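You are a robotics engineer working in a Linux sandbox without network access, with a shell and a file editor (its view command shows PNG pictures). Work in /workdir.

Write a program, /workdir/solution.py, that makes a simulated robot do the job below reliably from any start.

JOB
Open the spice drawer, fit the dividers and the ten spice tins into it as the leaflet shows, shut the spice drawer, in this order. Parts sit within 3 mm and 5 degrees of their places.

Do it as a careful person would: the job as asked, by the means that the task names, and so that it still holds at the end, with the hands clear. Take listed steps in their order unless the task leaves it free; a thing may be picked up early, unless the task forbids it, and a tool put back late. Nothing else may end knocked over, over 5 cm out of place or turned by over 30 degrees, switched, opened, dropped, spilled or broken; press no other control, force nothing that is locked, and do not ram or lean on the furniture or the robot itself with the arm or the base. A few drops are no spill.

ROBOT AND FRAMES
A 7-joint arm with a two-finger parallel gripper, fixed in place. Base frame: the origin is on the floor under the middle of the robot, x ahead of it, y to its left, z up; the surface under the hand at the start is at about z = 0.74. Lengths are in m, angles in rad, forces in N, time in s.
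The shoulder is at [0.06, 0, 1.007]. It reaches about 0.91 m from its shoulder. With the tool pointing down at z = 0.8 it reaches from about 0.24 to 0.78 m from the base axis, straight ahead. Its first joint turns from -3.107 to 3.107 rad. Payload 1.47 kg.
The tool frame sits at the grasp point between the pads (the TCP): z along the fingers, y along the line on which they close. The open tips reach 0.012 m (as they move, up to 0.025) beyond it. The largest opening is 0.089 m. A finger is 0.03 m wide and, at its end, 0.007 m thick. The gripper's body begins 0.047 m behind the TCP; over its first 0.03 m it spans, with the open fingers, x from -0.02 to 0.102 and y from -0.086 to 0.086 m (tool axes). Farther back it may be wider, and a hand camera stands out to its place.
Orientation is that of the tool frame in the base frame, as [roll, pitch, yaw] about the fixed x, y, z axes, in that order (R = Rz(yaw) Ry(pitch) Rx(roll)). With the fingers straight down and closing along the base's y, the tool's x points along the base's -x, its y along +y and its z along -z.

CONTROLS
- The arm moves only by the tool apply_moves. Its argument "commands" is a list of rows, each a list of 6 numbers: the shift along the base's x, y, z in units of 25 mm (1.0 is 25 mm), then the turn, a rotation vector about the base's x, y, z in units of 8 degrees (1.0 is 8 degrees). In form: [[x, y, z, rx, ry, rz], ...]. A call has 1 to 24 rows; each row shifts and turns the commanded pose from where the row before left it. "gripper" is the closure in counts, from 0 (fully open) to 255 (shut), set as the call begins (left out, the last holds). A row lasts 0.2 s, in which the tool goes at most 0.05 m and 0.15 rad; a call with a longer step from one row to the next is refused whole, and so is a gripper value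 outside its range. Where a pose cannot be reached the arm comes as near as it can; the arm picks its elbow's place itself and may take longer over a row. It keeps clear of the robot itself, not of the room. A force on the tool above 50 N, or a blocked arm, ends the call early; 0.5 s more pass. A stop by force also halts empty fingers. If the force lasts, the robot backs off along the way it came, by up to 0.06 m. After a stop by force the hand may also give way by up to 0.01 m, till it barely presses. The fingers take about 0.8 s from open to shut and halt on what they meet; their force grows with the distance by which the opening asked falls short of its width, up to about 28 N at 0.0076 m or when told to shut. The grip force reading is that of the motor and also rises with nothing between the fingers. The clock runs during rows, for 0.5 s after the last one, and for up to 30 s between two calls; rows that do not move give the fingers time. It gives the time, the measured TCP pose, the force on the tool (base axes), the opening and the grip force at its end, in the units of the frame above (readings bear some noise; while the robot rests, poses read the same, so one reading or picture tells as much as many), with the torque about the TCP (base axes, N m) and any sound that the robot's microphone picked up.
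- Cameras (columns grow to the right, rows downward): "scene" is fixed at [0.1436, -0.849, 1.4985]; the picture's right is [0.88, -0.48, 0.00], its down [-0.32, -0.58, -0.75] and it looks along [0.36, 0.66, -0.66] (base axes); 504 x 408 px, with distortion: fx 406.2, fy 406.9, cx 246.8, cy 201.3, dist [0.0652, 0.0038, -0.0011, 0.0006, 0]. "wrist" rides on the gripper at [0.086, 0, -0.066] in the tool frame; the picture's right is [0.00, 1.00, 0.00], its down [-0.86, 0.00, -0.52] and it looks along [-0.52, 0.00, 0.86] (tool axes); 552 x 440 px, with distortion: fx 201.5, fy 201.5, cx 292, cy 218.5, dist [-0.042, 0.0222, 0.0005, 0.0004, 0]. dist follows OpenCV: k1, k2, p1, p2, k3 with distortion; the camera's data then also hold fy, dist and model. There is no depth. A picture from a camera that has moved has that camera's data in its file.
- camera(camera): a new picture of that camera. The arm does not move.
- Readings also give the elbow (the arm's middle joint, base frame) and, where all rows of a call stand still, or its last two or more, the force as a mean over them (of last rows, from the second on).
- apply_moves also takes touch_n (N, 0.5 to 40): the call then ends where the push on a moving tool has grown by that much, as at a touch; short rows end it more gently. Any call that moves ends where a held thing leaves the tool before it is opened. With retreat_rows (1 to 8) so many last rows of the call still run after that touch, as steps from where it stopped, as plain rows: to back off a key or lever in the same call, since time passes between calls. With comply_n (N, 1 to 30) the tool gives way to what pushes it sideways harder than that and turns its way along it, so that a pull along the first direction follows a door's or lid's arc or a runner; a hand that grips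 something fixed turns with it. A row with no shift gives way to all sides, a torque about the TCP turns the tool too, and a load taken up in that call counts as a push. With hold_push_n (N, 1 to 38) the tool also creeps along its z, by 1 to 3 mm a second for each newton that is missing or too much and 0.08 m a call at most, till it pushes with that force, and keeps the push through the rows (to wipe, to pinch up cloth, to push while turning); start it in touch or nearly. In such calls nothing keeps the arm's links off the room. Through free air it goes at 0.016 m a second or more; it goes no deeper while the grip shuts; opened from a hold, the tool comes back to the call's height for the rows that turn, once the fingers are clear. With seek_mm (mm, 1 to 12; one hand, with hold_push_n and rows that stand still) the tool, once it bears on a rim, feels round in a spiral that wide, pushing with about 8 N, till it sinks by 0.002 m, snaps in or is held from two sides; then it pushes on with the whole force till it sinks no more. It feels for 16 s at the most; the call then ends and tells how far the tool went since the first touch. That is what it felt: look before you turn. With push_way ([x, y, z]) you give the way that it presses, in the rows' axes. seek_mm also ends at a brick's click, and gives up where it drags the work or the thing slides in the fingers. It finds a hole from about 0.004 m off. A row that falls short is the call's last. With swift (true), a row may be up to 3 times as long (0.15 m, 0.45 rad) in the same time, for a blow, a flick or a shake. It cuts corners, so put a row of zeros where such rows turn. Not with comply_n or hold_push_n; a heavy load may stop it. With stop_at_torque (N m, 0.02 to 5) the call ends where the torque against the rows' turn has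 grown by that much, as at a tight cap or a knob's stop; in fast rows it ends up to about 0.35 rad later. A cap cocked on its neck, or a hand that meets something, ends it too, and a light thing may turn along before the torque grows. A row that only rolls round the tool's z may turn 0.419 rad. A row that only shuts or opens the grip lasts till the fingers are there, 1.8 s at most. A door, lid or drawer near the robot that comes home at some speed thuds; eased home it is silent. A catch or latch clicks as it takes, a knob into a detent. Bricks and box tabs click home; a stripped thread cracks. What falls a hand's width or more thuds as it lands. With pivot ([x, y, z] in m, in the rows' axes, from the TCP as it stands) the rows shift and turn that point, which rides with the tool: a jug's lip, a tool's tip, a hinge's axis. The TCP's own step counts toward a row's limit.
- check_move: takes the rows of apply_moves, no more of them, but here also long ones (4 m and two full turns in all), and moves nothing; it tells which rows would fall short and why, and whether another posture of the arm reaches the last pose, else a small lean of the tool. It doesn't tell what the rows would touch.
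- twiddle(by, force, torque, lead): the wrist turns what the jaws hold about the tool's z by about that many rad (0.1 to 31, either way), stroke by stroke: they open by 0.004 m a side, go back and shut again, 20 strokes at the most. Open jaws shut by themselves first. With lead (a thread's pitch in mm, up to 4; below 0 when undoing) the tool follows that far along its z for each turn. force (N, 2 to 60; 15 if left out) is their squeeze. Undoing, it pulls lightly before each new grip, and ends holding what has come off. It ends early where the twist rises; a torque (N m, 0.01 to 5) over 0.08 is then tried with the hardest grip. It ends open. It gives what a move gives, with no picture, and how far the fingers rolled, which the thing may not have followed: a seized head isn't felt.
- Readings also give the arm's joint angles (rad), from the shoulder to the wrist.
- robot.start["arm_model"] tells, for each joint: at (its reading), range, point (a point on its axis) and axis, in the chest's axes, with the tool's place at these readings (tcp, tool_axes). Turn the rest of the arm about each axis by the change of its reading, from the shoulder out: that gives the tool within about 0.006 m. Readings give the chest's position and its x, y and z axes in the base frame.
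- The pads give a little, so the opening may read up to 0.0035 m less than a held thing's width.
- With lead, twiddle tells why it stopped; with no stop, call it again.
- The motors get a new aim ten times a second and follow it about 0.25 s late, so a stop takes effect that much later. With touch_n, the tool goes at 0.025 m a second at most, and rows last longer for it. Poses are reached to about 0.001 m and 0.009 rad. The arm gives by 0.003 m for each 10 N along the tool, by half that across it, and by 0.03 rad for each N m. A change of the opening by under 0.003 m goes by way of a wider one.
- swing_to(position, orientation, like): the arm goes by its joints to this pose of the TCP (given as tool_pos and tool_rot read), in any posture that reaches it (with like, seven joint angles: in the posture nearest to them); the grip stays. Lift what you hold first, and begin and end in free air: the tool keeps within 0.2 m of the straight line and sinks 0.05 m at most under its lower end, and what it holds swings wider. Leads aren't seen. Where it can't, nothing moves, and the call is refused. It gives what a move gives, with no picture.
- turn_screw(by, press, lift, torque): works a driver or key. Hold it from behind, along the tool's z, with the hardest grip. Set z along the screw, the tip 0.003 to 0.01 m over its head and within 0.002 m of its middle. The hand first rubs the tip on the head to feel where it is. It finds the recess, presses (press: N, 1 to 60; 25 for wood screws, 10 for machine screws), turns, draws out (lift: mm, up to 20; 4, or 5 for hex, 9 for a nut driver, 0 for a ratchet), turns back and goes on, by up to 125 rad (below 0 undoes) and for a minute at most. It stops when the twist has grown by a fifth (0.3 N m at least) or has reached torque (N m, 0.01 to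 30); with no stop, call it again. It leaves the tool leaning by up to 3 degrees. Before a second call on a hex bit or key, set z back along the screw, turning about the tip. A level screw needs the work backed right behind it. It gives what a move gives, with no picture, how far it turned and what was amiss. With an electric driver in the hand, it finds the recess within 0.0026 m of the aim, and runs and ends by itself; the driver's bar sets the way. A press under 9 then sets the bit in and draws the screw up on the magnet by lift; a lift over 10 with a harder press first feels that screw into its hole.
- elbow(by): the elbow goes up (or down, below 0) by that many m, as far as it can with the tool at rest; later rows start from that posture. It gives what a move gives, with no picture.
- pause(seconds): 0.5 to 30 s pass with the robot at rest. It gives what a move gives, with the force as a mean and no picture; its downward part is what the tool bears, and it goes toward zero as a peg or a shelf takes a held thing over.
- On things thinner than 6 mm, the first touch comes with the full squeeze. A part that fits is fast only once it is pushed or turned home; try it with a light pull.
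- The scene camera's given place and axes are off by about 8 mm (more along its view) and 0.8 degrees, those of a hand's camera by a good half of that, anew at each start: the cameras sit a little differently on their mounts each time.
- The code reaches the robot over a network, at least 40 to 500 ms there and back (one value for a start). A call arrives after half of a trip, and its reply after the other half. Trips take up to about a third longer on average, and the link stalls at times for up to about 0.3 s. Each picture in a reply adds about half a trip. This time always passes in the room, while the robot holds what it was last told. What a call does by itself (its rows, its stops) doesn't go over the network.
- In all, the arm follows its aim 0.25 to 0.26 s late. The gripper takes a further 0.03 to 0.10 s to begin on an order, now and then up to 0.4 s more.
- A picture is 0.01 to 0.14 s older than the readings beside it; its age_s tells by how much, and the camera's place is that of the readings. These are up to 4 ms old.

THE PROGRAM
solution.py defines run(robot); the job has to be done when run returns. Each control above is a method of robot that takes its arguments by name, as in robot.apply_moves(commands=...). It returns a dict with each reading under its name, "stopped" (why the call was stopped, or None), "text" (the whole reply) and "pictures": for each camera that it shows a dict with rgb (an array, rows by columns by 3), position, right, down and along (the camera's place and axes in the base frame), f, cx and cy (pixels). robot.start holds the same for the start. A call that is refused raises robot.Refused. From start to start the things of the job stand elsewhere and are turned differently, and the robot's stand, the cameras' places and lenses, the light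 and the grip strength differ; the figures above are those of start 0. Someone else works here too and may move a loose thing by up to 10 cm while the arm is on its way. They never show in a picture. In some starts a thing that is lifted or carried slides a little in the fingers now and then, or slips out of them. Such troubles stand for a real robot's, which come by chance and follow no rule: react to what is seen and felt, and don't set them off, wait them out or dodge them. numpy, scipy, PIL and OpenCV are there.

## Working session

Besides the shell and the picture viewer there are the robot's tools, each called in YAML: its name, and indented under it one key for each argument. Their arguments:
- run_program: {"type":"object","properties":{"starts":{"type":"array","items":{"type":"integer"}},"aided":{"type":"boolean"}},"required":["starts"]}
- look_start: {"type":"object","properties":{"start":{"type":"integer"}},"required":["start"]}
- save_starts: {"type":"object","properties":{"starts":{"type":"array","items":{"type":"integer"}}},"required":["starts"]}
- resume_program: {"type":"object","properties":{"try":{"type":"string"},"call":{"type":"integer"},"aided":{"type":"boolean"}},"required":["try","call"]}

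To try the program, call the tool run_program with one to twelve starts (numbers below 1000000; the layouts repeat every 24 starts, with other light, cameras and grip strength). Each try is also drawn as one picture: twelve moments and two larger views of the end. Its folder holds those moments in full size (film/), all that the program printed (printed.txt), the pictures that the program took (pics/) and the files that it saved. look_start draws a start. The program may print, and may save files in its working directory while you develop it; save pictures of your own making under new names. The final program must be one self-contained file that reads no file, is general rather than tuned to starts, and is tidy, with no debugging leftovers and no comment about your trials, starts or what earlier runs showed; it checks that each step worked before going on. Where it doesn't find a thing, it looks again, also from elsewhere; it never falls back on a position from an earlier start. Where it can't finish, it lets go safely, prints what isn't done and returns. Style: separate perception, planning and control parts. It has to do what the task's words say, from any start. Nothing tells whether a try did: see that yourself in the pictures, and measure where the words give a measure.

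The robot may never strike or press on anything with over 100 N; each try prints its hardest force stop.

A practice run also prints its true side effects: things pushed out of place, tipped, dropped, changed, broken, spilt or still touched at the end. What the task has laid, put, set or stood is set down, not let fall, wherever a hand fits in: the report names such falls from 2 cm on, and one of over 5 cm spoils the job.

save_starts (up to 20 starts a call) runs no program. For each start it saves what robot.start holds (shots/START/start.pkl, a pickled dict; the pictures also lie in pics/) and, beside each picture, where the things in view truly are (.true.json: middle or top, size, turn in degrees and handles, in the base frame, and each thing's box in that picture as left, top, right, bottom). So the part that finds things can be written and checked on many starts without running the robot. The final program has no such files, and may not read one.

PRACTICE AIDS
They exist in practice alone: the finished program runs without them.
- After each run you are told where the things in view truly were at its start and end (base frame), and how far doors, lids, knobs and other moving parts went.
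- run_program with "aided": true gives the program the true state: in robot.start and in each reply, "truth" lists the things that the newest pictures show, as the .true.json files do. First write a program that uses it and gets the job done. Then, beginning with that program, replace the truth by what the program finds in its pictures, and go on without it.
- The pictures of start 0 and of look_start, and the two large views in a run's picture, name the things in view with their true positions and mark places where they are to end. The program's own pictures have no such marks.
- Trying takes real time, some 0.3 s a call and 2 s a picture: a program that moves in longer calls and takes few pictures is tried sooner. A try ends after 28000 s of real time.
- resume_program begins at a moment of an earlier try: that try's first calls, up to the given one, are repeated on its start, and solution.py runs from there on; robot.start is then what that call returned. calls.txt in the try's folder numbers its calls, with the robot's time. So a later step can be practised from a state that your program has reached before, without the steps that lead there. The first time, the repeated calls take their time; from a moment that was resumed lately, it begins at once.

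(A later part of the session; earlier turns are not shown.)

```bash
cd /workdir && cat src/c_plan.py src/d_control.py
```

```text
# ======================================================================================
# Planning: what is known of the table
# ======================================================================================

@dataclass
class World:
    cabinet: Pose = None
    slide: float = 0.0
    white: np.ndarray = None                        # the table's colour in the wrist camera
    tins: dict = field(default_factory=dict)        # name: pose
    rack: Pose = None
    racked: dict = field(default_factory=lambda: {0: SHORT, 1: SHORT, 2: SHORT, 3: SHORT, 4: LONG})
    fitted: set = field(default_factory=set)        # indices into divider_places

    @property
    def drawer(self):
        return drawer_frame(self.cabinet, self.slide)

    def rack_solids(self):
        if self.rack is None:
            return []
        return [rack_solid(self.rack)] + [divider_solid(rack_slot(self.rack, slot), length) for slot, length in self.racked.items()]

    def fitted_solids(self):
        return [divider_solid(*place) for k, place in enumerate(divider_places(self.drawer)) if k in self.fitted]

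    def tin_solids(self, without=()):
        return [tin_solid(pose) for name, pose in self.tins.items() if name not in without]

    def hiders(self, without=()):
        """What may stand between a camera and a part."""
        return furniture_hiders(self.cabinet, self.slide) + self.fitted_solids() + self.tin_solids(without)

    def obstacles(self, without=()):
        return (furniture_solids(self.cabinet, self.slide) + surroundings(self.cabinet) + self.rack_solids()
                + self.fitted_solids() + self.tin_solids(without))

    def in_tray(self, name):
        x, y, z = self.drawer.local(self.tins[name].p)
        return TRAY_X[0] < x < TRAY_X[1] and abs(y) < TRAY_HALF and z > TRAY_FLOOR + TIN_RADIUS

    def move_drawer(self, slide):
        shift = (self.slide - slide) * self.cabinet.R[:, 0]
        self.tins = {name: pose.shifted(shift) if self.in_tray(name) else pose for name, pose in self.tins.items()}
        self.slide = slide

    def opened(self):
        return replace(self, slide=TRAVEL)


def surroundings(cabinet):
    """Room for the leaflet, and for whatever stands beyond the table's ends."""
    spans = [((LEAFLET_FOOT - 0.03, LEAFLET_Y[0], TABLE_Z), (TABLE_X[1], LEAFLET_Y[1], 0.86)),
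             ((LEAFLET_FOOT + 0.04, LEAFLET_Y[0], TABLE_Z), (TABLE_X[1], LEAFLET_Y[1], 1.02))]
    spans += [((TABLE_X[0], s * 0.72, TABLE_Z), (TABLE_X[1], s * 0.9, 0.95)) for s in (-1, 1)]
    return [Box.between(cabinet, np.array(low), np.array(high)) for low, high in spans]


class HeightMap:
    """How high things stand around the robot, each widened by a margin."""
    STEP, HALF = 0.002, 1.1

    def __init__(self, solids, margin):
        self.heights = np.full((int(2 * self.HALF / self.STEP),) * 2, TABLE_Z, np.float32)
        for points in sorted((solid.surface(0.1) for solid in solids), key=lambda points: points[:, 2].max()):
            widened = (points[:, None] + circle(margin, 12)[0]).reshape(-1, 3)
            cv2.fillConvexPoly(self.heights, cv2.convexHull(self.cells(widened)), float(points[:, 2].max()))

    def cells(self, points):
        return np.clip(np.round((points[..., :2] + self.HALF) / self.STEP), 0, len(self.heights) - 1).astype(np.int32)

    def headroom(self, points):
        """The least height of these points over what stands beneath them."""
        cells = self.cells(points)
        return float((points[..., 2] - self.heights[cells[..., 1], cells[..., 0]]).min())


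# ======================================================================================
# Planning: reach and ways
# ======================================================================================

def wrist_joints(tool):
    """Where the arm's last axis begins, and the joint before it when that is nearest to the shoulder."""
    axis = tool.R[:, 2]
    root = tool.p - WRIST_TO_TCP * axis
    inward = SHOULDER - root
    return root, root + WRIST_OFFSET * unit(inward - axis * (inward @ axis))


def within_reach(tool):
    return np.linalg.norm(wrist_joints(tool)[1] - SHOULDER) < UPPER_ARM + FOREARM - 0.011


def drawn_in(tool):
    """The pose, moved towards the robot as far as its reach demands."""
    while not within_reach(tool) and np.linalg.norm((tool.p - SHOULDER)[:2]) > 0.3:
        tool = tool.shifted(-0.003 * heading(bearing(tool.p)))
    return tool


@lru_cache(maxsize=None)
def hand_points(opening):
    return np.vstack([solid.surface(0.007) for solid in hand_solids(Pose(np.zeros(3), np.eye(3)), opening)])


def arm_points(tool, opening):
    """Points on the hand, and on the underside of the wrist and the forearm."""
    root, joint = wrist_joints(tool)
    spine = lines([(tool.world((0, 0, -0.17)), root), (root, joint), (joint, (joint + SHOULDER) / 2)], 0.025)[0]
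    under = np.vstack([circle(0.055 * np.cos(a), 12)[0] - 0.055 * np.sin(a) * Z for a in (0, 0.7, 1.3)])
    return np.vstack([tool.world(hand_points(round(opening, 3))), (spine[:, None] + under).reshape(-1, 3)])


def hand_angles(tool):
    """The yaw along which the hand's camera faces, and the hand's lean as a rotation vector."""
    axis = np.cross(-Z, tool.R[:, 2])
    lean = unit(axis) * np.arctan2(np.linalg.norm(axis), -tool.R[2, 2])
    facing = -(turn(-lean) @ tool.R)[:, 0]
    return np.arctan2(facing[1], facing[0]), lean


def twist(tool):
    """About what the arm's last joint reads; it is 0 where the camera faces the shoulder."""
    return wrap(bearing(tool.p) - hand_angles(tool)[0] - np.pi)


def way_between(start, goal, stride):
    """Poses from start to goal, turning the way that keeps the last joint within its range."""
    (yaw, lean), (_, last_lean) = hand_angles(start), hand_angles(goal)
    swing = wrap(bearing(goal.p) - bearing(start.p)) - (twist(goal) - twist(start))
    count = max(1, np.linalg.norm(goal.p - start.p) / stride, (abs(swing) + np.linalg.norm(last_lean - lean)) / 0.14)
    shares = np.linspace(0, 1, int(np.ceil(count)) + 1)[1:]
    return [Pose(start.p + s * (goal.p - start.p), turn(lean + s * (last_lean - lean)) @ hand_pose(start.p, yaw + s * swing).R)
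            for s in shares]


def plan_route(start, goal, opening, obstacles, load=np.zeros((0, 3))):
    """Up, across and down, no higher than the hand and its load (points in the tool's frame) need."""
    level = max(start.p[2], goal.p[2])
    if np.linalg.norm((goal.p - start.p)[:2]) > 0.012 or np.linalg.norm(turn_vector(goal.R @ start.R.T)) > 0.1:
        heights = HeightMap(obstacles, 0.018)
        across = [start.at_height(level), *way_between(start.at_height(level), goal.at_height(level), 0.015)]
        room = min(heights.headroom(np.vstack([arm_points(tool, opening), tool.world(load)])) for tool in across)
        level += max(0.0, 0.012 - room)
    return [drawn_in(tool) for tool in (start.at_height(level), goal.at_height(level), goal)]


def viewpoint(point, yaw):
    """The hand at a point, leant outward and drawn in if it is out of reach."""
    tools = [hand_pose(point, yaw, lean) for lean in (0, 0.15, 0.3)]
    return next(filter(within_reach, tools), drawn_in(tools[-1]))


# ======================================================================================
# Planning: grasps and places
# ======================================================================================

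TIN_OPENING, TIN_RELEASE, DIVIDER_OPENING, DIVIDER_RELEASE, HANDLE_OPENING = 0.064, 0.054, 0.028, 0.018, 0.036
CELL_GRIP, TABLE_GRIP, DIVIDER_GRIP = 0.0125, 0.024, 0.016   # how far the fingertips reach below a part's top
HOVER = 0.06


def first_clear(candidates, opening, obstacles):
    """The first of these tool poses that can be reached from above, with ample room if possible."""
    candidates = [tool for tool in candidates
                  if abs(twist(tool)) < 1.9 and within_reach(tool) and within_reach(tool.shifted(0.03 * Z))]
    for margin in (0.012, 0.006, 0.003) if candidates else ():
        heights = HeightMap(obstacles, margin)
        for tool in candidates:
            if heights.headroom(arm_points(tool, opening)) > min(margin, 0.008):
                return tool
    return None


def pinch(top, yaw, lean, depth, width, roll=0.0):
    """The tool whose pads close on a part to a depth below a point on its top, leant about the closing axis."""
    tool = hand_pose(top, yaw, lean, yaw + np.pi).nudged((0, 0, 0, roll, 0, 0))
    return tool.shifted(-depth / 2 * Z - (tip_reach(width) - depth / 2) * tool.R[:, 2])


def yaws_about(point):
    """Yaws for the hand, those that twist the wrist least first."""
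    return [bearing(point) + np.pi + angle for angle in sorted(np.radians(np.arange(-105, 106, 7.5)), key=abs)]


def upright_tin_grasp(world, name, depth):
    top = world.tins[name].p + TIN_HEIGHT / 2 * Z
    return first_clear([pinch(top, yaw, 0, depth, 2 * TIN_RADIUS) for yaw in yaws_about(top)], TIN_OPENING, world.obstacles([name]))


def any_tin_grasp(world, name):
    """A grasp for moving a tin about the table, leant no more than it takes to reach it."""
    top, obstacles = world.tins[name].p + TIN_HEIGHT / 2 * Z, world.obstacles([name])
    postures = product(np.radians([0, 10, -10, 20, -20, 30, -30, 37, 44, 51, 58]), np.radians([0, 7, -7, 13, -13]))
    for lean, roll in sorted(postures, key=lambda pair: abs(pair[0]) + 3.5 * abs(pair[1])):
        grasp = first_clear([pinch(top, yaw, lean, depth, 2 * TIN_RADIUS, roll) for depth in (TABLE_GRIP, CELL_GRIP)
                             for yaw in yaws_about(top)], TIN_OPENING, obstacles)
        if grasp is not None:
            return grasp
    return None


def handle_grasp(world):
    """Leant forward to clear the cabinet's top, and sideways so that the wrist never lines up with the forearm."""
    tool = hand_pose(world.drawer.world((0, 0, HANDLE_Z)), world.cabinet.yaw - np.pi / 2, 0.45, world.cabinet.yaw)
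    return tool.nudged((0, 0, 0, 0, -0.35, 0)).nudged((0, 0, -0.012, 0, 0, 0))


def drawer_sweep(cabinet):
    """The room that the drawer, and the fingers on its handle, pass through."""
    spans = [((PANEL_X[0] - TRAVEL, -PANEL_HALF, TABLE_Z), (PANEL_X[1], PANEL_HALF, PANEL_Z[1])),
             ((-TRAVEL - HANDLE_RADIUS, -HANDLE_HALF - HANDLE_RADIUS, TABLE_Z), (0, HANDLE_HALF + HANDLE_RADIUS, PANEL_Z[1])),
             ((-TRAVEL - 0.075, -0.025, TABLE_Z), (0, 0.025, PANEL_Z[1]))]
    return [Box.between(cabinet, np.array(low), np.array(high)) for low, high in spans]


def blocks_drawer(cabinet, points, margin=0.007):
    return min(box.distance(points).min() for box in drawer_sweep(cabinet)) < margin


def tins_to_move(world):
    """The tins that block the drawer or that an upright hand cannot take beside the open drawer, nearest first."""
    names = [name for name, pose in world.tins.items()
             if blocks_drawer(world.cabinet, tin_solid(pose).surface()) or upright_tin_grasp(world.opened(), name, CELL_GRIP) is None]
    return sorted(names, key=lambda name: np.linalg.norm(world.tins[name].p - SHOULDER))


def parking_places(world, name):
    """Free places for a tin within easy reach: roomy ones first, and among them the near ones."""
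    spots = Plane(world.cabinet.at_height(TABLE_Z + TIN_HEIGHT / 2), (TABLE_X[0] + 0.045, 0.2),
                  (TABLE_Y[0] + 0.055, TABLE_Y[1] - 0.055), 0.01).points.reshape(-1, 3)
    fixed = np.min([solid.distance(spots) for solid in drawer_sweep(world.cabinet) + world.opened().obstacles(world.tins)], 0)
    loose = np.min([np.ones(len(spots))] + [solid.distance(spots) for solid in world.tin_solids([name])], 0)
    room = np.minimum(fixed, loose)
    reach = np.linalg.norm((spots - SHOULDER)[:, :2], axis=1)
    cost = np.linalg.norm(spots - world.tins[name].p, axis=1) + 40 * np.maximum(0.05 - room, 0)
    usable = np.flatnonzero((room > 0.036) & (reach < 0.675) & (reach > 0.33))
    return [Pose.upright(*spots[k]) for k in usable[np.argsort(cost[usable])]]


def plan_parking(world, name, held):
    """The tool pose at which to set a held tin down on the table; held is the tin in the tool's frame."""
    obstacles = world.obstacles([name])
    for place in parking_places(world, name)[:60]:
        tool = first_clear([Pose.upright(*place.p, yaw) @ held.inverse() for yaw in yaws_about(place.p)], TIN_RELEASE, obstacles)
        if tool is not None and upright_tin_grasp(replace(world.opened(), tins={**world.tins, name: place}), name, CELL_GRIP):
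            return tool
    return None


def divider_grasp(pose, length, obstacles):
    """From above. A short divider is taken by its half away from the camera, as the long one will cross its middle."""
    offsets = (0, GUIDE_PITCH) if length == LONG else (0.031, 0.024, 0.036)
    yaws = sorted((pose.yaw, pose.yaw + np.pi), key=lambda yaw: abs(twist(hand_pose(pose.p, yaw))))
    for lean in np.radians([0, 7, 14]):
        grasp = first_clear([pinch(pose.p + HIGH / 2 * Z + offset * heading(yaw), yaw, lean, DIVIDER_GRIP, THICK)
                             for yaw in yaws for offset in offsets], DIVIDER_OPENING, obstacles)
        if grasp is not None:
            return grasp
    return None


def racked_grasp(world, slot):
    others = replace(world, racked={k: length for k, length in world.racked.items() if k != slot})
    return divider_grasp(rack_slot(world.rack, slot), world.racked[slot], others.obstacles())


def rack_grasp(rack):
    """The tool on the pair of ribs in the rack's middle."""
    yaw = min((rack.yaw, rack.yaw + np.pi), key=lambda yaw: abs(twist(hand_pose(rack.p, yaw))))
    return pinch(rack.p + (RACK_TOP - rack.p[2]) * Z, yaw, 0, 0.008, RIB_PAIR)


def plan_rack_place(world):
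    """The nearest place at which the rack clears the drawer and leaves every divider within grasp, or None."""
    moves = product(np.arange(-8, 9) / 100, np.arange(-6, 15) / 100, np.radians([0, 12, -12, 24, -24]))
    shape = world.rack.local(np.vstack([solid.surface(0.012) for solid in world.rack_solids()]))
    staying = surroundings(world.cabinet) + world.tin_solids()
    for x, y, yaw in sorted(moves, key=lambda move: np.hypot(*move[:2]) + 0.1 * abs(move[2])):
        place, slack = world.rack @ Pose.upright(x, y, 0, yaw), 0.006 if any((x, y, yaw)) else 0.0
        points = place.world(shape)
        if blocks_drawer(world.cabinet, points, 0.005 + 1.5 * slack):
            continue
        if slack and (world.cabinet.local(points[points[:, 2] < RACK_FLOOR])[:, 0].min() < TABLE_X[0] + 0.01
                      or min(solid.distance(points).min() for solid in staying) < 0.01):
            continue
        if all(racked_grasp(replace(world.opened(), rack=place @ Pose.upright(0, np.sign(slot - 2) * slack), tins={}), slot)
               for slot in (4, 0, 3, 1)):
            return place
    return None

# ======================================================================================
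# Control
# ======================================================================================

class Slipped(Exception):
    """The part has left the fingers."""


class Unfinished(Exception):
    """The job cannot go on."""


class Arm:
    """The arm, its gripper and its cameras. A stride is the way that the tool goes in one row."""
    BRISK, LADEN, SLOW, CREEP = 0.047, 0.036, 0.01, 0.002
    REST = [0.0] * 6

    def __init__(self, robot):
        self.robot, self.state = robot, robot.start
        self.camera = Camera()
        self.on_tool = self.pose.inverse() @ View(robot.start["pictures"]["wrist"], self.camera).given
        self.aim = self.pose    # the commanded pose, from which rows are counted
        self.gripped = None     # the width of what the fingers hold

    @property
    def pose(self):
        return Pose(np.array(self.state["tool_pos"], float), Rotation.from_euler("xyz", self.state["tool_rot"]).as_matrix())

    @property
    def opening(self):
        return self.state["width"]

    @property
    def force(self):
        return np.array(self.state.get("mean force", self.state["wrist_force"]), float)

    @property
    def torque(self):
        return np.array(self.state["wrist_torque"], float)

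    @property
    def contorted(self):
        """Whether the wrist has flipped over or the elbow has swung far out."""
        joints = self.state["joint angles"]
        return joints[5] < -0.2 or abs(joints[2]) > 1.4

    def look(self):
        return View(self.robot.camera(camera="wrist")["pictures"]["wrist"], self.camera, self.on_tool, self.opening)

    def look_at_scene(self):
        return View(self.robot.camera(camera="scene")["pictures"]["scene"], Camera())

    def send(self, rows, **options):
        """Run rows; tells whether they were stopped early."""
        for first in range(0, len(rows), 24):
            self.state = self.robot.apply_moves(commands=rows[first:first + 24], **options)
            if self.state["stopped"] is not None:
                return True
        return False

    def track_aim(self, aim):
        """The tool wavers round its commanded pose; the larger a miss, the more it counts as a change of that pose."""
        shift, tilt = self.pose.p - aim.p, turn_vector(self.pose.R @ aim.R.T)
        if np.linalg.norm(self.force) > 2.5 and np.linalg.norm(shift) < 0.005:
            self.aim = aim
        else:
            self.aim = Pose(aim.p + shift * min(1, np.linalg.norm(shift) / 0.005),
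                            turn(tilt * min(1, np.linalg.norm(tilt) / 0.035)) @ aim.R)

    def move(self, goals, stride=None, touch=None, opening=None, dwell=0):
        """Go through these poses in turn, then rest for some rows; tells whether the move was stopped early."""
        stride = stride or (self.LADEN if self.gripped else self.BRISK)
        rows, here, way = [], self.aim, unit(goals[-1].p - self.aim.p)
        for goal in goals:
            if np.linalg.norm(goal.p - here.p) < 0.004 and goal is not goals[-1] and np.allclose(goal.R, here.R, atol=0.02):
                continue
            rows += [self.REST] if rows else []
            for pose in way_between(here, goal, stride):
                rows.append([*((pose.p - here.p) / 0.025).tolist(), *(turn_vector(pose.R @ here.R.T) / np.radians(8)).tolist()])
                here = pose
        options = {} if touch is None else {"touch_n": touch}
        if opening is not None:
            options["gripper"] = self.counts(opening)
        stopped = self.send(rows + [self.REST] * dwell, **options)
        if self.gripped and stopped and touch is None:
            self.send([self.REST] * 2)
        self.track_aim(here.shifted(way * (way @ (self.pose.p - here.p))) if stopped else here)
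        if self.gripped and self.opening < self.gripped - 0.003:
            self.open(self.gripped + 0.01)
            raise Slipped
        return stopped

    def settle(self, goal, tolerance, marks=((0, 0, 0),), tries=4):
        """Correct the pose till these points in the tool's frame are over their places; gives the miss left."""
        for attempt in range(tries + 1):
            miss = np.linalg.norm((self.pose.world(marks) - goal.world(marks)) * (1, 1, 0.4), axis=1).max()
            if miss < tolerance or attempt == tries:
                return miss
            self.move([goal])

    def swing(self, point):
        """Go by the joints to a high point, with the hand upright and the elbow up."""
        tool = hand_pose(point, bearing(point) + np.pi)
        self.state = self.robot.swing_to(position=tool.p.tolist(), orientation=Rotation.from_matrix(tool.R).as_euler("xyz").tolist(),
                                         like=[float(bearing(point)), -0.2, 0.0, 1.9, 0.0, 1.4, 0.0])
        self.track_aim(tool)

    @staticmethod
    def counts(opening):
        return int(np.clip(round(255 * (1 - opening / FULL_OPENING)), 0, 255))

    def open(self, opening):
        self.gripped = None
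        self.send([self.REST], gripper=self.counts(opening))

    def squeeze(self, width):
        """Shut the fingers; tells whether they hold something of about this width."""
        self.send([self.REST], gripper=255)
        holds = width - 0.0035 < self.opening < width + 0.003
        self.gripped = self.opening if holds else None
        return holds
```

```bash
cd /workdir && cat src/e_job.py
```

```text
# ======================================================================================
# The job
# ======================================================================================

# Where the hand looks from, in the cabinet's frame: x, y, z and the yaw of its camera.
CABINET_VIEWS = [(-0.02, -0.14, 1.02, np.pi / 2), (0.0, 0.0, 1.0, np.pi), (-0.02, 0.14, 1.02, -np.pi / 2)]
LEAFLET_VIEWS = [(-0.03, 0.29, 1.0, -np.pi / 2), (0.02, 0.24, 0.97, -np.pi / 2), (0.0, 0.15, 1.0, np.pi / 2)]
TIN_VIEWS = [(-0.09, -0.06, 1.0, np.pi), (-0.06, -0.38, 1.0, 2.5), (0.06, -0.36, 1.0, np.pi / 2)]
DRAWER_VIEWS = [(-0.07, -0.03, 0.94, -np.pi / 2), (-0.09, 0.0, 0.93, np.pi), (-0.07, 0.03, 0.94, np.pi / 2)]


class Job:
    def __init__(self, robot):
        self.arm, self.world = Arm(robot), World()
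        self.first_scene = View(robot.start["pictures"]["scene"], Camera())
        self.plan = None            # the tins' names, cell by cell
        self.rack_home = None       # where the rack stood, while it is out of the drawer's way
        self.shut_views = []

    # ---- Getting about ----

    def travel(self, goal, opening=None, load=np.zeros((0, 3)), without=()):
        arm = self.arm
        for attempt in range(3):
            if attempt == 2 or (arm.contorted and not arm.gripped):
                self.go_home()
            route = plan_route(arm.aim, goal, max(arm.opening, opening or 0), self.world.obstacles(without), load)
            if arm.move(route, opening=opening):
                raise Unfinished("the arm met something on its way")
            if np.linalg.norm(arm.pose.p - route[-1].p) < 0.012:
                return

    def rise(self, by, stride=None):
        self.arm.move([drawn_in(self.arm.aim.shifted(by * Z))], stride)

    def go_home(self):
        self.arm.move([drawn_in(self.arm.pose.at_height(max(self.arm.pose.p[2], 1.04)))])
        self.arm.swing(self.world.cabinet.world((-0.17, 0.05, 1.1)))

    def look_from(self, x, y, z, yaw):
        cabinet = self.world.cabinet
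        self.travel(viewpoint(cabinet.world((x, y, z)), cabinet.yaw + yaw), None if self.arm.gripped else FULL_OPENING)
        return self.arm.look()

    def take(self, grasp, width, opening, tolerance=0.0015):
        """Come down round a part and grip it; tells whether it is held."""
        arm = self.arm
        arm.move([grasp.shifted(0.03 * Z)], opening=opening)
        arm.settle(grasp.shifted(0.03 * Z), 0.0025, tries=2)
        arm.move([grasp], touch=4)
        if arm.pose.p[2] < grasp.p[2] + 0.004:
            arm.settle(grasp, tolerance, tries=2)
            if arm.squeeze(width):
                return True
            arm.open(opening)
        self.rise(HOVER)
        return False

    # ---- Finding things ----

    def find_cabinet(self):
        """Find the cabinet from afar, then measure it, and the wrist camera's mount, from three sides."""
        world, views = self.world, [self.first_scene]
        for _ in range(3):
            world.cabinet, score = search_cabinet(views)
            self.go_home()
            if score < 0.7:
                world.cabinet, _ = search_cabinet([self.arm.look_at_scene()])
            self.shut_views = [self.look_from(*spot) for spot in CABINET_VIEWS]
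            rough, _ = search_cabinet(self.shut_views, world.cabinet)
            world.cabinet, _, fit = calibrate(self.shut_views, [], rough, 0.0, (10, 7, 5, 4, 3, 2, 2))
            if fit.support > 0.6:
                world.white = table_colour(self.shut_views, world.cabinet, 0.0)
                return
            self.arm.camera.error, views = np.zeros(6), []
            for angle in np.radians([-60, -15, 30, 75]):
                self.arm.move([drawn_in(self.arm.pose.at_height(1.15))])
                self.arm.swing(SHOULDER + 0.55 * heading(angle) + 0.15 * Z)
                views.append(self.arm.look())
        raise Unfinished("the spice drawer was not found")

    def read_leaflet(self):
        for spot in LEAFLET_VIEWS:
            view = self.look_from(*spot)
            if self.world.rack is None:
                self.spot_rack(view)
            self.plan = read_plan(view, self.world.cabinet, self.world.white)
            if self.plan:
                return
        raise Unfinished("the leaflet could not be read")

    def spot_rack(self, view, near=None):
        """Look for the rack in a view, on the cabinet's left or near a guess; tells whether it is there."""
        world = self.world
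        if near is None:
            plane, yaws = Plane(world.cabinet, (-0.42, 0.3), (-0.1, 0.65), 0.003), world.cabinet.yaw + np.radians(np.arange(-60, 61, 2))
        else:
            plane, yaws = Plane(near, (-0.2, 0.2), (-0.2, 0.2), 0.002), near.yaw + np.radians(np.arange(-14, 15, 2))
        rack, score = locate_rack(view, plane, yaws, world.racked, world.white, world.hiders())
        if score > 0.4:
            world.rack = rack
        return score > 0.4

    def find_rack(self):
        for spot in [(-0.1, 0.3, 1.02, np.pi), *LEAFLET_VIEWS]:
            if self.spot_rack(self.look_from(*spot)):
                return
        raise Unfinished("the rack with the dividers was not found")

    def find_tins(self, names):
        """Look over the table till these tins are all found."""
        world, views = self.world, []
        plane = Plane(world.cabinet.at_height(TABLE_Z + TIN_HEIGHT), (TABLE_X[0] - 0.02, 0.38), (TABLE_Y[0] - 0.02, TABLE_Y[1]), 0.002)
        further = [(-0.1, 0.3, 1.0, np.pi)], [(-0.12, -0.2, 0.95, np.pi / 2), (-0.15, -0.5, 0.95, 2.3)], [(0.12, -0.3, 0.98, 1.2)]
        for spots in (TIN_VIEWS, *further):
            views += [self.look_from(*spot) for spot in spots]
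            found = locate_tins(views, plane, names, world.white, world.hiders(names) + world.rack_solids())
            world.tins.update(found)
            if len(found) == len(names):
                return
        raise Unfinished("no sight of: " + ", ".join(name for name in names if name not in found))

    def spot_tin(self, name, within):
        """Look for a tin near where it is thought to be; tells whether it is there."""
        world = self.world
        plane = Plane(world.tins[name].shifted(TIN_HEIGHT / 2 * Z), (-within, within), (-within, within), 0.0015)
        found = locate_tins([self.arm.look()], plane, [name], world.white, world.hiders([name]))
        world.tins.update(found)
        return bool(found)

    def loose_tins(self):
        return [name for name in TIN_COLOURS if name not in self.world.tins or not self.world.in_tray(name)]

    def check_slide(self, view, solids=()):
        world = self.world
        fits = [measure_slide(view, world.cabinet, world.slide + more, [*world.tin_solids(), *solids]) for more in (0, -0.006, -0.012)]
        slide, fit = best_of(fits)
        if fit.support > 0.5:
            world.move_drawer(slide)

    # ---- The rack ----

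    def drag_rack(self, goal):
        arm, world = self.arm, self.world
        for _ in range(5):
            self.travel(rack_grasp(world.rack).shifted(0.1 * Z), RIB_PAIR + 0.011)
            expected = world.rack
            if not self.spot_rack(arm.look(), expected):
                self.find_rack()
            elif np.linalg.norm(world.rack.world((0, 0.1, 0)) - goal.world((0, 0.1, 0))) + np.linalg.norm(world.rack.p - goal.p) < 0.01:
                return
            elif np.linalg.norm(world.rack.p - expected.p) < 0.015 and self.take(rack_grasp(world.rack), RIB_PAIR, RIB_PAIR + 0.011):
                held = arm.pose.inverse() @ world.rack
                try:
                    arm.move([goal @ held.inverse()], arm.SLOW, touch=12)
                    arm.settle(goal @ held.inverse(), 0.002, tries=1)
                except Slipped:
                    pass
                world.rack = Pose.upright(*(arm.pose @ held).p[:2], 0, (arm.pose @ held).yaw)
                arm.open(RIB_PAIR + 0.011)
        raise Unfinished("the rack could not be moved")

    def make_way(self):
        """Move the rack and the tins out of the drawer's way, and look that it is clear."""
        world = self.world
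        for _ in range(4):
            place = plan_rack_place(world)
            if place is None:
                raise Unfinished("there is no room for the rack beside the open drawer")
            in_way, rack_stays = tins_to_move(world), np.allclose(place.p, world.rack.p) and np.allclose(place.R, world.rack.R)
            if rack_stays and not in_way:
                return
            if not rack_stays:
                self.rack_home = self.rack_home or world.rack
                self.drag_rack(place)
            for name in in_way:
                self.park_tin(name)
            self.find_tins(list(TIN_COLOURS))
        raise Unfinished("the drawer's way could not be cleared")

    def return_rack(self):
        if self.rack_home is not None:
            self.drag_rack(self.rack_home)

    # ---- The drawer ----

    def slide_drawer(self, slide):
        """Take the handle, bring the drawer near one end of its travel and ease it against the stop."""
        arm, world = self.arm, self.world
        grasp = handle_grasp(world)
        self.travel(grasp.shifted(0.09 * Z), HANDLE_OPENING)
        if not self.take(grasp, 2 * HANDLE_RADIUS, HANDLE_OPENING, 0.002):
            return
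        start, before, outward = arm.aim, world.slide, -world.cabinet.R[:, 0]
        beyond = 0.004 if slide else -0.004
        try:
            for _ in range(3):
                if not arm.move([start.shifted((slide - before - 2 * beyond) * outward)], touch=12):
                    break
            arm.move([start.shifted((slide - before + beyond) * outward)], arm.CREEP / 2, touch=5)
        except Slipped:
            pass
        world.move_drawer(float(np.clip(before + (arm.pose.p - start.p) @ outward, 0, TRAVEL)))
        arm.open(HANDLE_OPENING)
        self.rise(0.09)

    def open_drawer(self):
        world = self.world
        for _ in range(3):
            self.slide_drawer(TRAVEL)
            if world.slide > TRAVEL - 0.01:
                views = [self.look_from(*spot) for spot in DRAWER_VIEWS]
                world.cabinet, slide, fit = calibrate(self.shut_views, views, world.cabinet, world.slide, (6, 4, 3, 2, 2), world.tin_solids())
                world.move_drawer(slide)
                if fit.support > 0.6 and slide > TRAVEL - 0.005:
                    return
        raise Unfinished("the drawer did not open")

    def keep_drawer_open(self):
        if self.world.slide < TRAVEL - 0.006:
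            self.slide_drawer(TRAVEL)

    def shut_drawer(self):
        world = self.world
        for _ in range(3):
            self.slide_drawer(0.0)
            self.check_slide(self.look_from(-0.06, 0.0, 0.93, -np.pi / 2))
            if world.slide < 0.002:
                return
        raise Unfinished("the drawer did not shut")

    # ---- The dividers ----

    def take_divider(self, slot):
        """Grip the divider in a slot of the rack; gives its pose in the tool's frame, or None."""
        arm, world, length = self.arm, self.world, self.world.racked[slot]
        planned = racked_grasp(world, slot)
        if planned is None:
            raise Unfinished("a divider cannot be grasped")
        self.travel(planned.shifted(HOVER * Z), DIVIDER_OPENING)
        view, expected = arm.look(), rack_slot(world.rack, slot)
        if not self.spot_rack(view, world.rack):
            self.find_rack()
            return None
        pose, fit = fit_standing_divider([wood_view(view, world.white)], rack_slot(world.rack, slot), length, world.hiders())
        if fit.support < 0.7 or np.linalg.norm(pose.p - expected.p) > 0.008 or abs(wrap(pose.yaw - expected.yaw)) > 0.1:
            return None
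        grasp = pose @ expected.inverse() @ planned
        if not self.take(grasp, THICK, DIVIDER_OPENING):
            return None
        return arm.pose.inverse() @ Pose.upright(*pose.p, hand_angles(arm.pose)[0])

    def see_held_divider(self, held, length):
        view = self.arm.look()
        pose, fit = fit_held(wood_view(view, self.world.white), view.tool @ held, partial(divider_outline, length),
                             partial(divider_solid, length=length), edge_on=length == SHORT)
        self.check_slide(view, [divider_solid(pose, length)])
        return view.tool.inverse() @ pose if fit.support > 0.6 else held

    def ease_in(self, held):
        """Work the held divider down past the tray's rim, giving way wherever it catches; tells whether it is through."""
        arm, step = self.arm, -0.0007 * Z
        for _ in range(28):
            arm.move([arm.aim.shifted(step)], dwell=2)
            pose = arm.pose @ held
            foot, along = pose.world(-HIGH / 2 * Z), pose.R[:, 0]
            if foot[2] < TRAY_TOP - 0.008:
                return True
            tipping = np.cross(along, Z) @ (arm.torque + np.cross(arm.pose.p - foot, arm.force))
            caught = np.sign(tipping) if abs(tipping) > 0.06 else 0
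            load = max(abs(tipping) / 0.12, arm.force[2] / 3)
            step = 0.0002 * np.clip(arm.force, -5, 5) * (1, 1, 0) - 0.0005 * caught * along - 0.0015 * np.clip(1.5 - load, -0.5, 1) * Z
        return False

    def insert_divider(self, index, held):
        """Bring the held divider into its guides and down to the tray's floor; tells whether it got there."""
        arm, world = self.arm, self.world
        length = divider_places(world.drawer)[index][1]

        def tool_for(foot):
            return divider_places(world.drawer)[index][0].at_height(foot + HIGH / 2) @ held.inverse()

        for _ in range(3):
            self.travel(tool_for(PANEL_Z[1] + 0.012), load=divider_solid(held, length).surface())
            held = self.see_held_divider(held, length)
            arm.move([tool_for(TRAY_TOP + 0.011)], touch=3)
            arm.move([tool_for(TRAY_TOP - 0.009)], 0.0009, touch=1.8)
            if self.ease_in(held):
                for _ in range(3):
                    arm.move([arm.aim.at_height(tool_for(TRAY_FLOOR - 0.004).p[2])], 0.003, touch=7)
                    if arm.pose.p[2] < tool_for(TRAY_FLOOR + 0.012).p[2]:
                        return True
            arm.move([arm.aim.at_height(tool_for(TRAY_TOP + 0.012).p[2])], arm.SLOW)
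        return False

    def press_home(self):
        """Let go of a divider and press it down with the shut fingertips; tells whether its top is then at its height."""
        arm, top = self.arm, TRAY_FLOOR + HIGH
        arm.open(DIVIDER_RELEASE)
        arm.move([arm.aim.at_height(top + tip_reach(0) + 0.015)])
        arm.open(0)
        arm.move([arm.aim.at_height(top + tip_reach(0) - 0.006)], 0.003, touch=8)
        miss = arm.pose.p[2] - tip_reach(0) - top
        self.rise(0.04)
        return abs(miss) < 0.0025

    def fit_divider(self, index):
        arm, world = self.arm, self.world
        for _ in range(8):
            self.keep_drawer_open()
            slot = max(world.racked)
            held = self.take_divider(slot)
            if held is None:
                continue
            del world.racked[slot]
            try:
                self.rise(0.025, arm.SLOW)
                if not self.insert_divider(index, held):
                    break
            except Slipped:
                world.racked[slot] = divider_places(world.drawer)[index][1]
                continue
            if self.press_home():
                world.fitted.add(index)
                return
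            break
        raise Unfinished("a divider could not be fitted")

    # ---- The tins ----

    def take_tin(self, name, choose_grasp):
        """Follow a tin to where it is now and grip it; gives its pose in the tool's frame, or None if no grasp suits."""
        arm, world = self.arm, self.world
        for _ in range(8):
            planned, expected = choose_grasp(world, name), world.tins[name]
            if planned is None:
                return None
            self.travel(planned.shifted(HOVER * Z), TIN_OPENING)
            if not self.spot_tin(name, 0.15):
                self.find_tins(self.loose_tins())
                continue
            moved = world.tins[name].p - expected.p
            if np.linalg.norm(moved) > 0.006:
                continue
            if self.take(planned.shifted(moved), 2 * TIN_RADIUS, TIN_OPENING):
                return arm.pose.inverse() @ Pose.upright(*world.tins[name].p, hand_angles(arm.pose)[0])
            self.find_tins(self.loose_tins())
        raise Unfinished(f"the {name} tin could not be gripped")

    def set_tin_down(self, name, tool, held, tolerance):
        """Lower the held tin till it stands and let go; tells whether it reached the height of its place."""
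        arm = self.arm
        foot = held.world([(0, 0, -TIN_HEIGHT / 2)])
        if not arm.move([tool.shifted(0.005 * Z)], touch=3):
            arm.settle(tool.shifted(0.004 * Z), tolerance, foot)
            arm.move([arm.aim.at_height(tool.p[2] - 0.004)], arm.CREEP, touch=2.5)
        if arm.pose.p[2] > tool.p[2] + 0.014:
            return False
        self.world.tins[name] = Pose.upright(*(arm.pose @ held).p[:2], (tool @ held).p[2])
        arm.open(TIN_RELEASE)
        self.rise(HOVER)
        return True

    def park_tin(self, name):
        """Move a tin to a free place on the table, if the hand can get at it."""
        world = self.world
        held = self.take_tin(name, any_tin_grasp)
        try:
            while held is not None:
                tool = plan_parking(world, name, held)
                if tool is None:
                    raise Unfinished(f"there is no room for the {name} tin")
                self.travel(tool.shifted(0.025 * Z), load=tin_solid(held).surface(), without=[name])
                if self.set_tin_down(name, tool, held, 0.002):
                    return
                self.find_tins([other for other in self.loose_tins() if other != name])
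        except Slipped:
            self.find_tins(self.loose_tins())

    def place_tin(self, name, cell, held):
        arm, world = self.arm, self.world
        above = cell_place(world.drawer, cell).at_height(PANEL_Z[1] + TIN_HEIGHT / 2)
        self.travel(above @ held.inverse(), load=tin_solid(held).surface(), without=[name])
        for _ in range(3):
            view = arm.look()
            pose, fit = fit_held(view, view.tool @ held, tin_outline)
            held = view.tool.inverse() @ pose if fit.support > 0.5 else held
            self.check_slide(view, [tin_solid(pose)])
            tool = cell_place(world.drawer, cell) @ held.inverse()
            arm.move([tool.shifted(0.048 * Z)])
            if self.set_tin_down(name, tool, held, 0.001):
                return
            arm.move([above @ held.inverse()])
        raise Unfinished(f"the {name} tin does not go into its cell")

    def tin_miss(self, name, cell):
        return np.linalg.norm(self.world.tins[name].p - cell_place(self.world.drawer, cell).p)

    def fit_tin(self, name, cell):
        world = self.world
        for _ in range(8):
            self.keep_drawer_open()
            held = self.take_tin(name, partial(upright_tin_grasp, depth=CELL_GRIP))
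            if held is None:
                self.park_tin(name)
                continue
            try:
                self.place_tin(name, cell, held)
            except Slipped:
                self.find_tins(self.loose_tins())
                continue
            if self.spot_tin(name, 0.045) and self.tin_miss(name, cell) < 0.0018:
                return
        raise Unfinished(f"the {name} tin could not be fitted")

    # ---- The whole ----

    def survey(self):
        self.find_cabinet()
        self.read_leaflet()
        if self.world.rack is None:
            self.find_rack()
        self.find_tins(list(TIN_COLOURS))

    def fit_dividers(self):
        for index in range(5):
            self.fit_divider(index)

    def fit_tins(self):
        for cell, name in enumerate(self.plan):
            self.fit_tin(name, cell)

    def withdraw(self):
        """Set down whatever is still held, and take the hand away."""
        arm = self.arm
        if arm.gripped:
            width, arm.gripped = arm.gripped, None
            arm.move([arm.pose.at_height(TABLE_Z + 0.03)], touch=3)
            arm.open(width + 0.01)
        arm.move([drawn_in(arm.pose.at_height(max(arm.pose.p[2], 1.03)))])


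def run(robot):
    job = Job(robot)
    steps = [("look over the table", job.survey), ("clear the drawer's way", job.make_way), ("open the drawer", job.open_drawer),
             ("fit the dividers", job.fit_dividers), ("fit the tins", job.fit_tins), ("shut the drawer", job.shut_drawer),
             ("put the rack back", job.return_rack)]
    try:
        while steps:
            steps[0][1]()
            print("Done:", steps.pop(0)[0])
    except (Unfinished, robot.Refused) as trouble:
        print(f"Stopped, as {trouble}. Not done:", "; ".join(step for step, _ in steps))
    job.withdraw()
```

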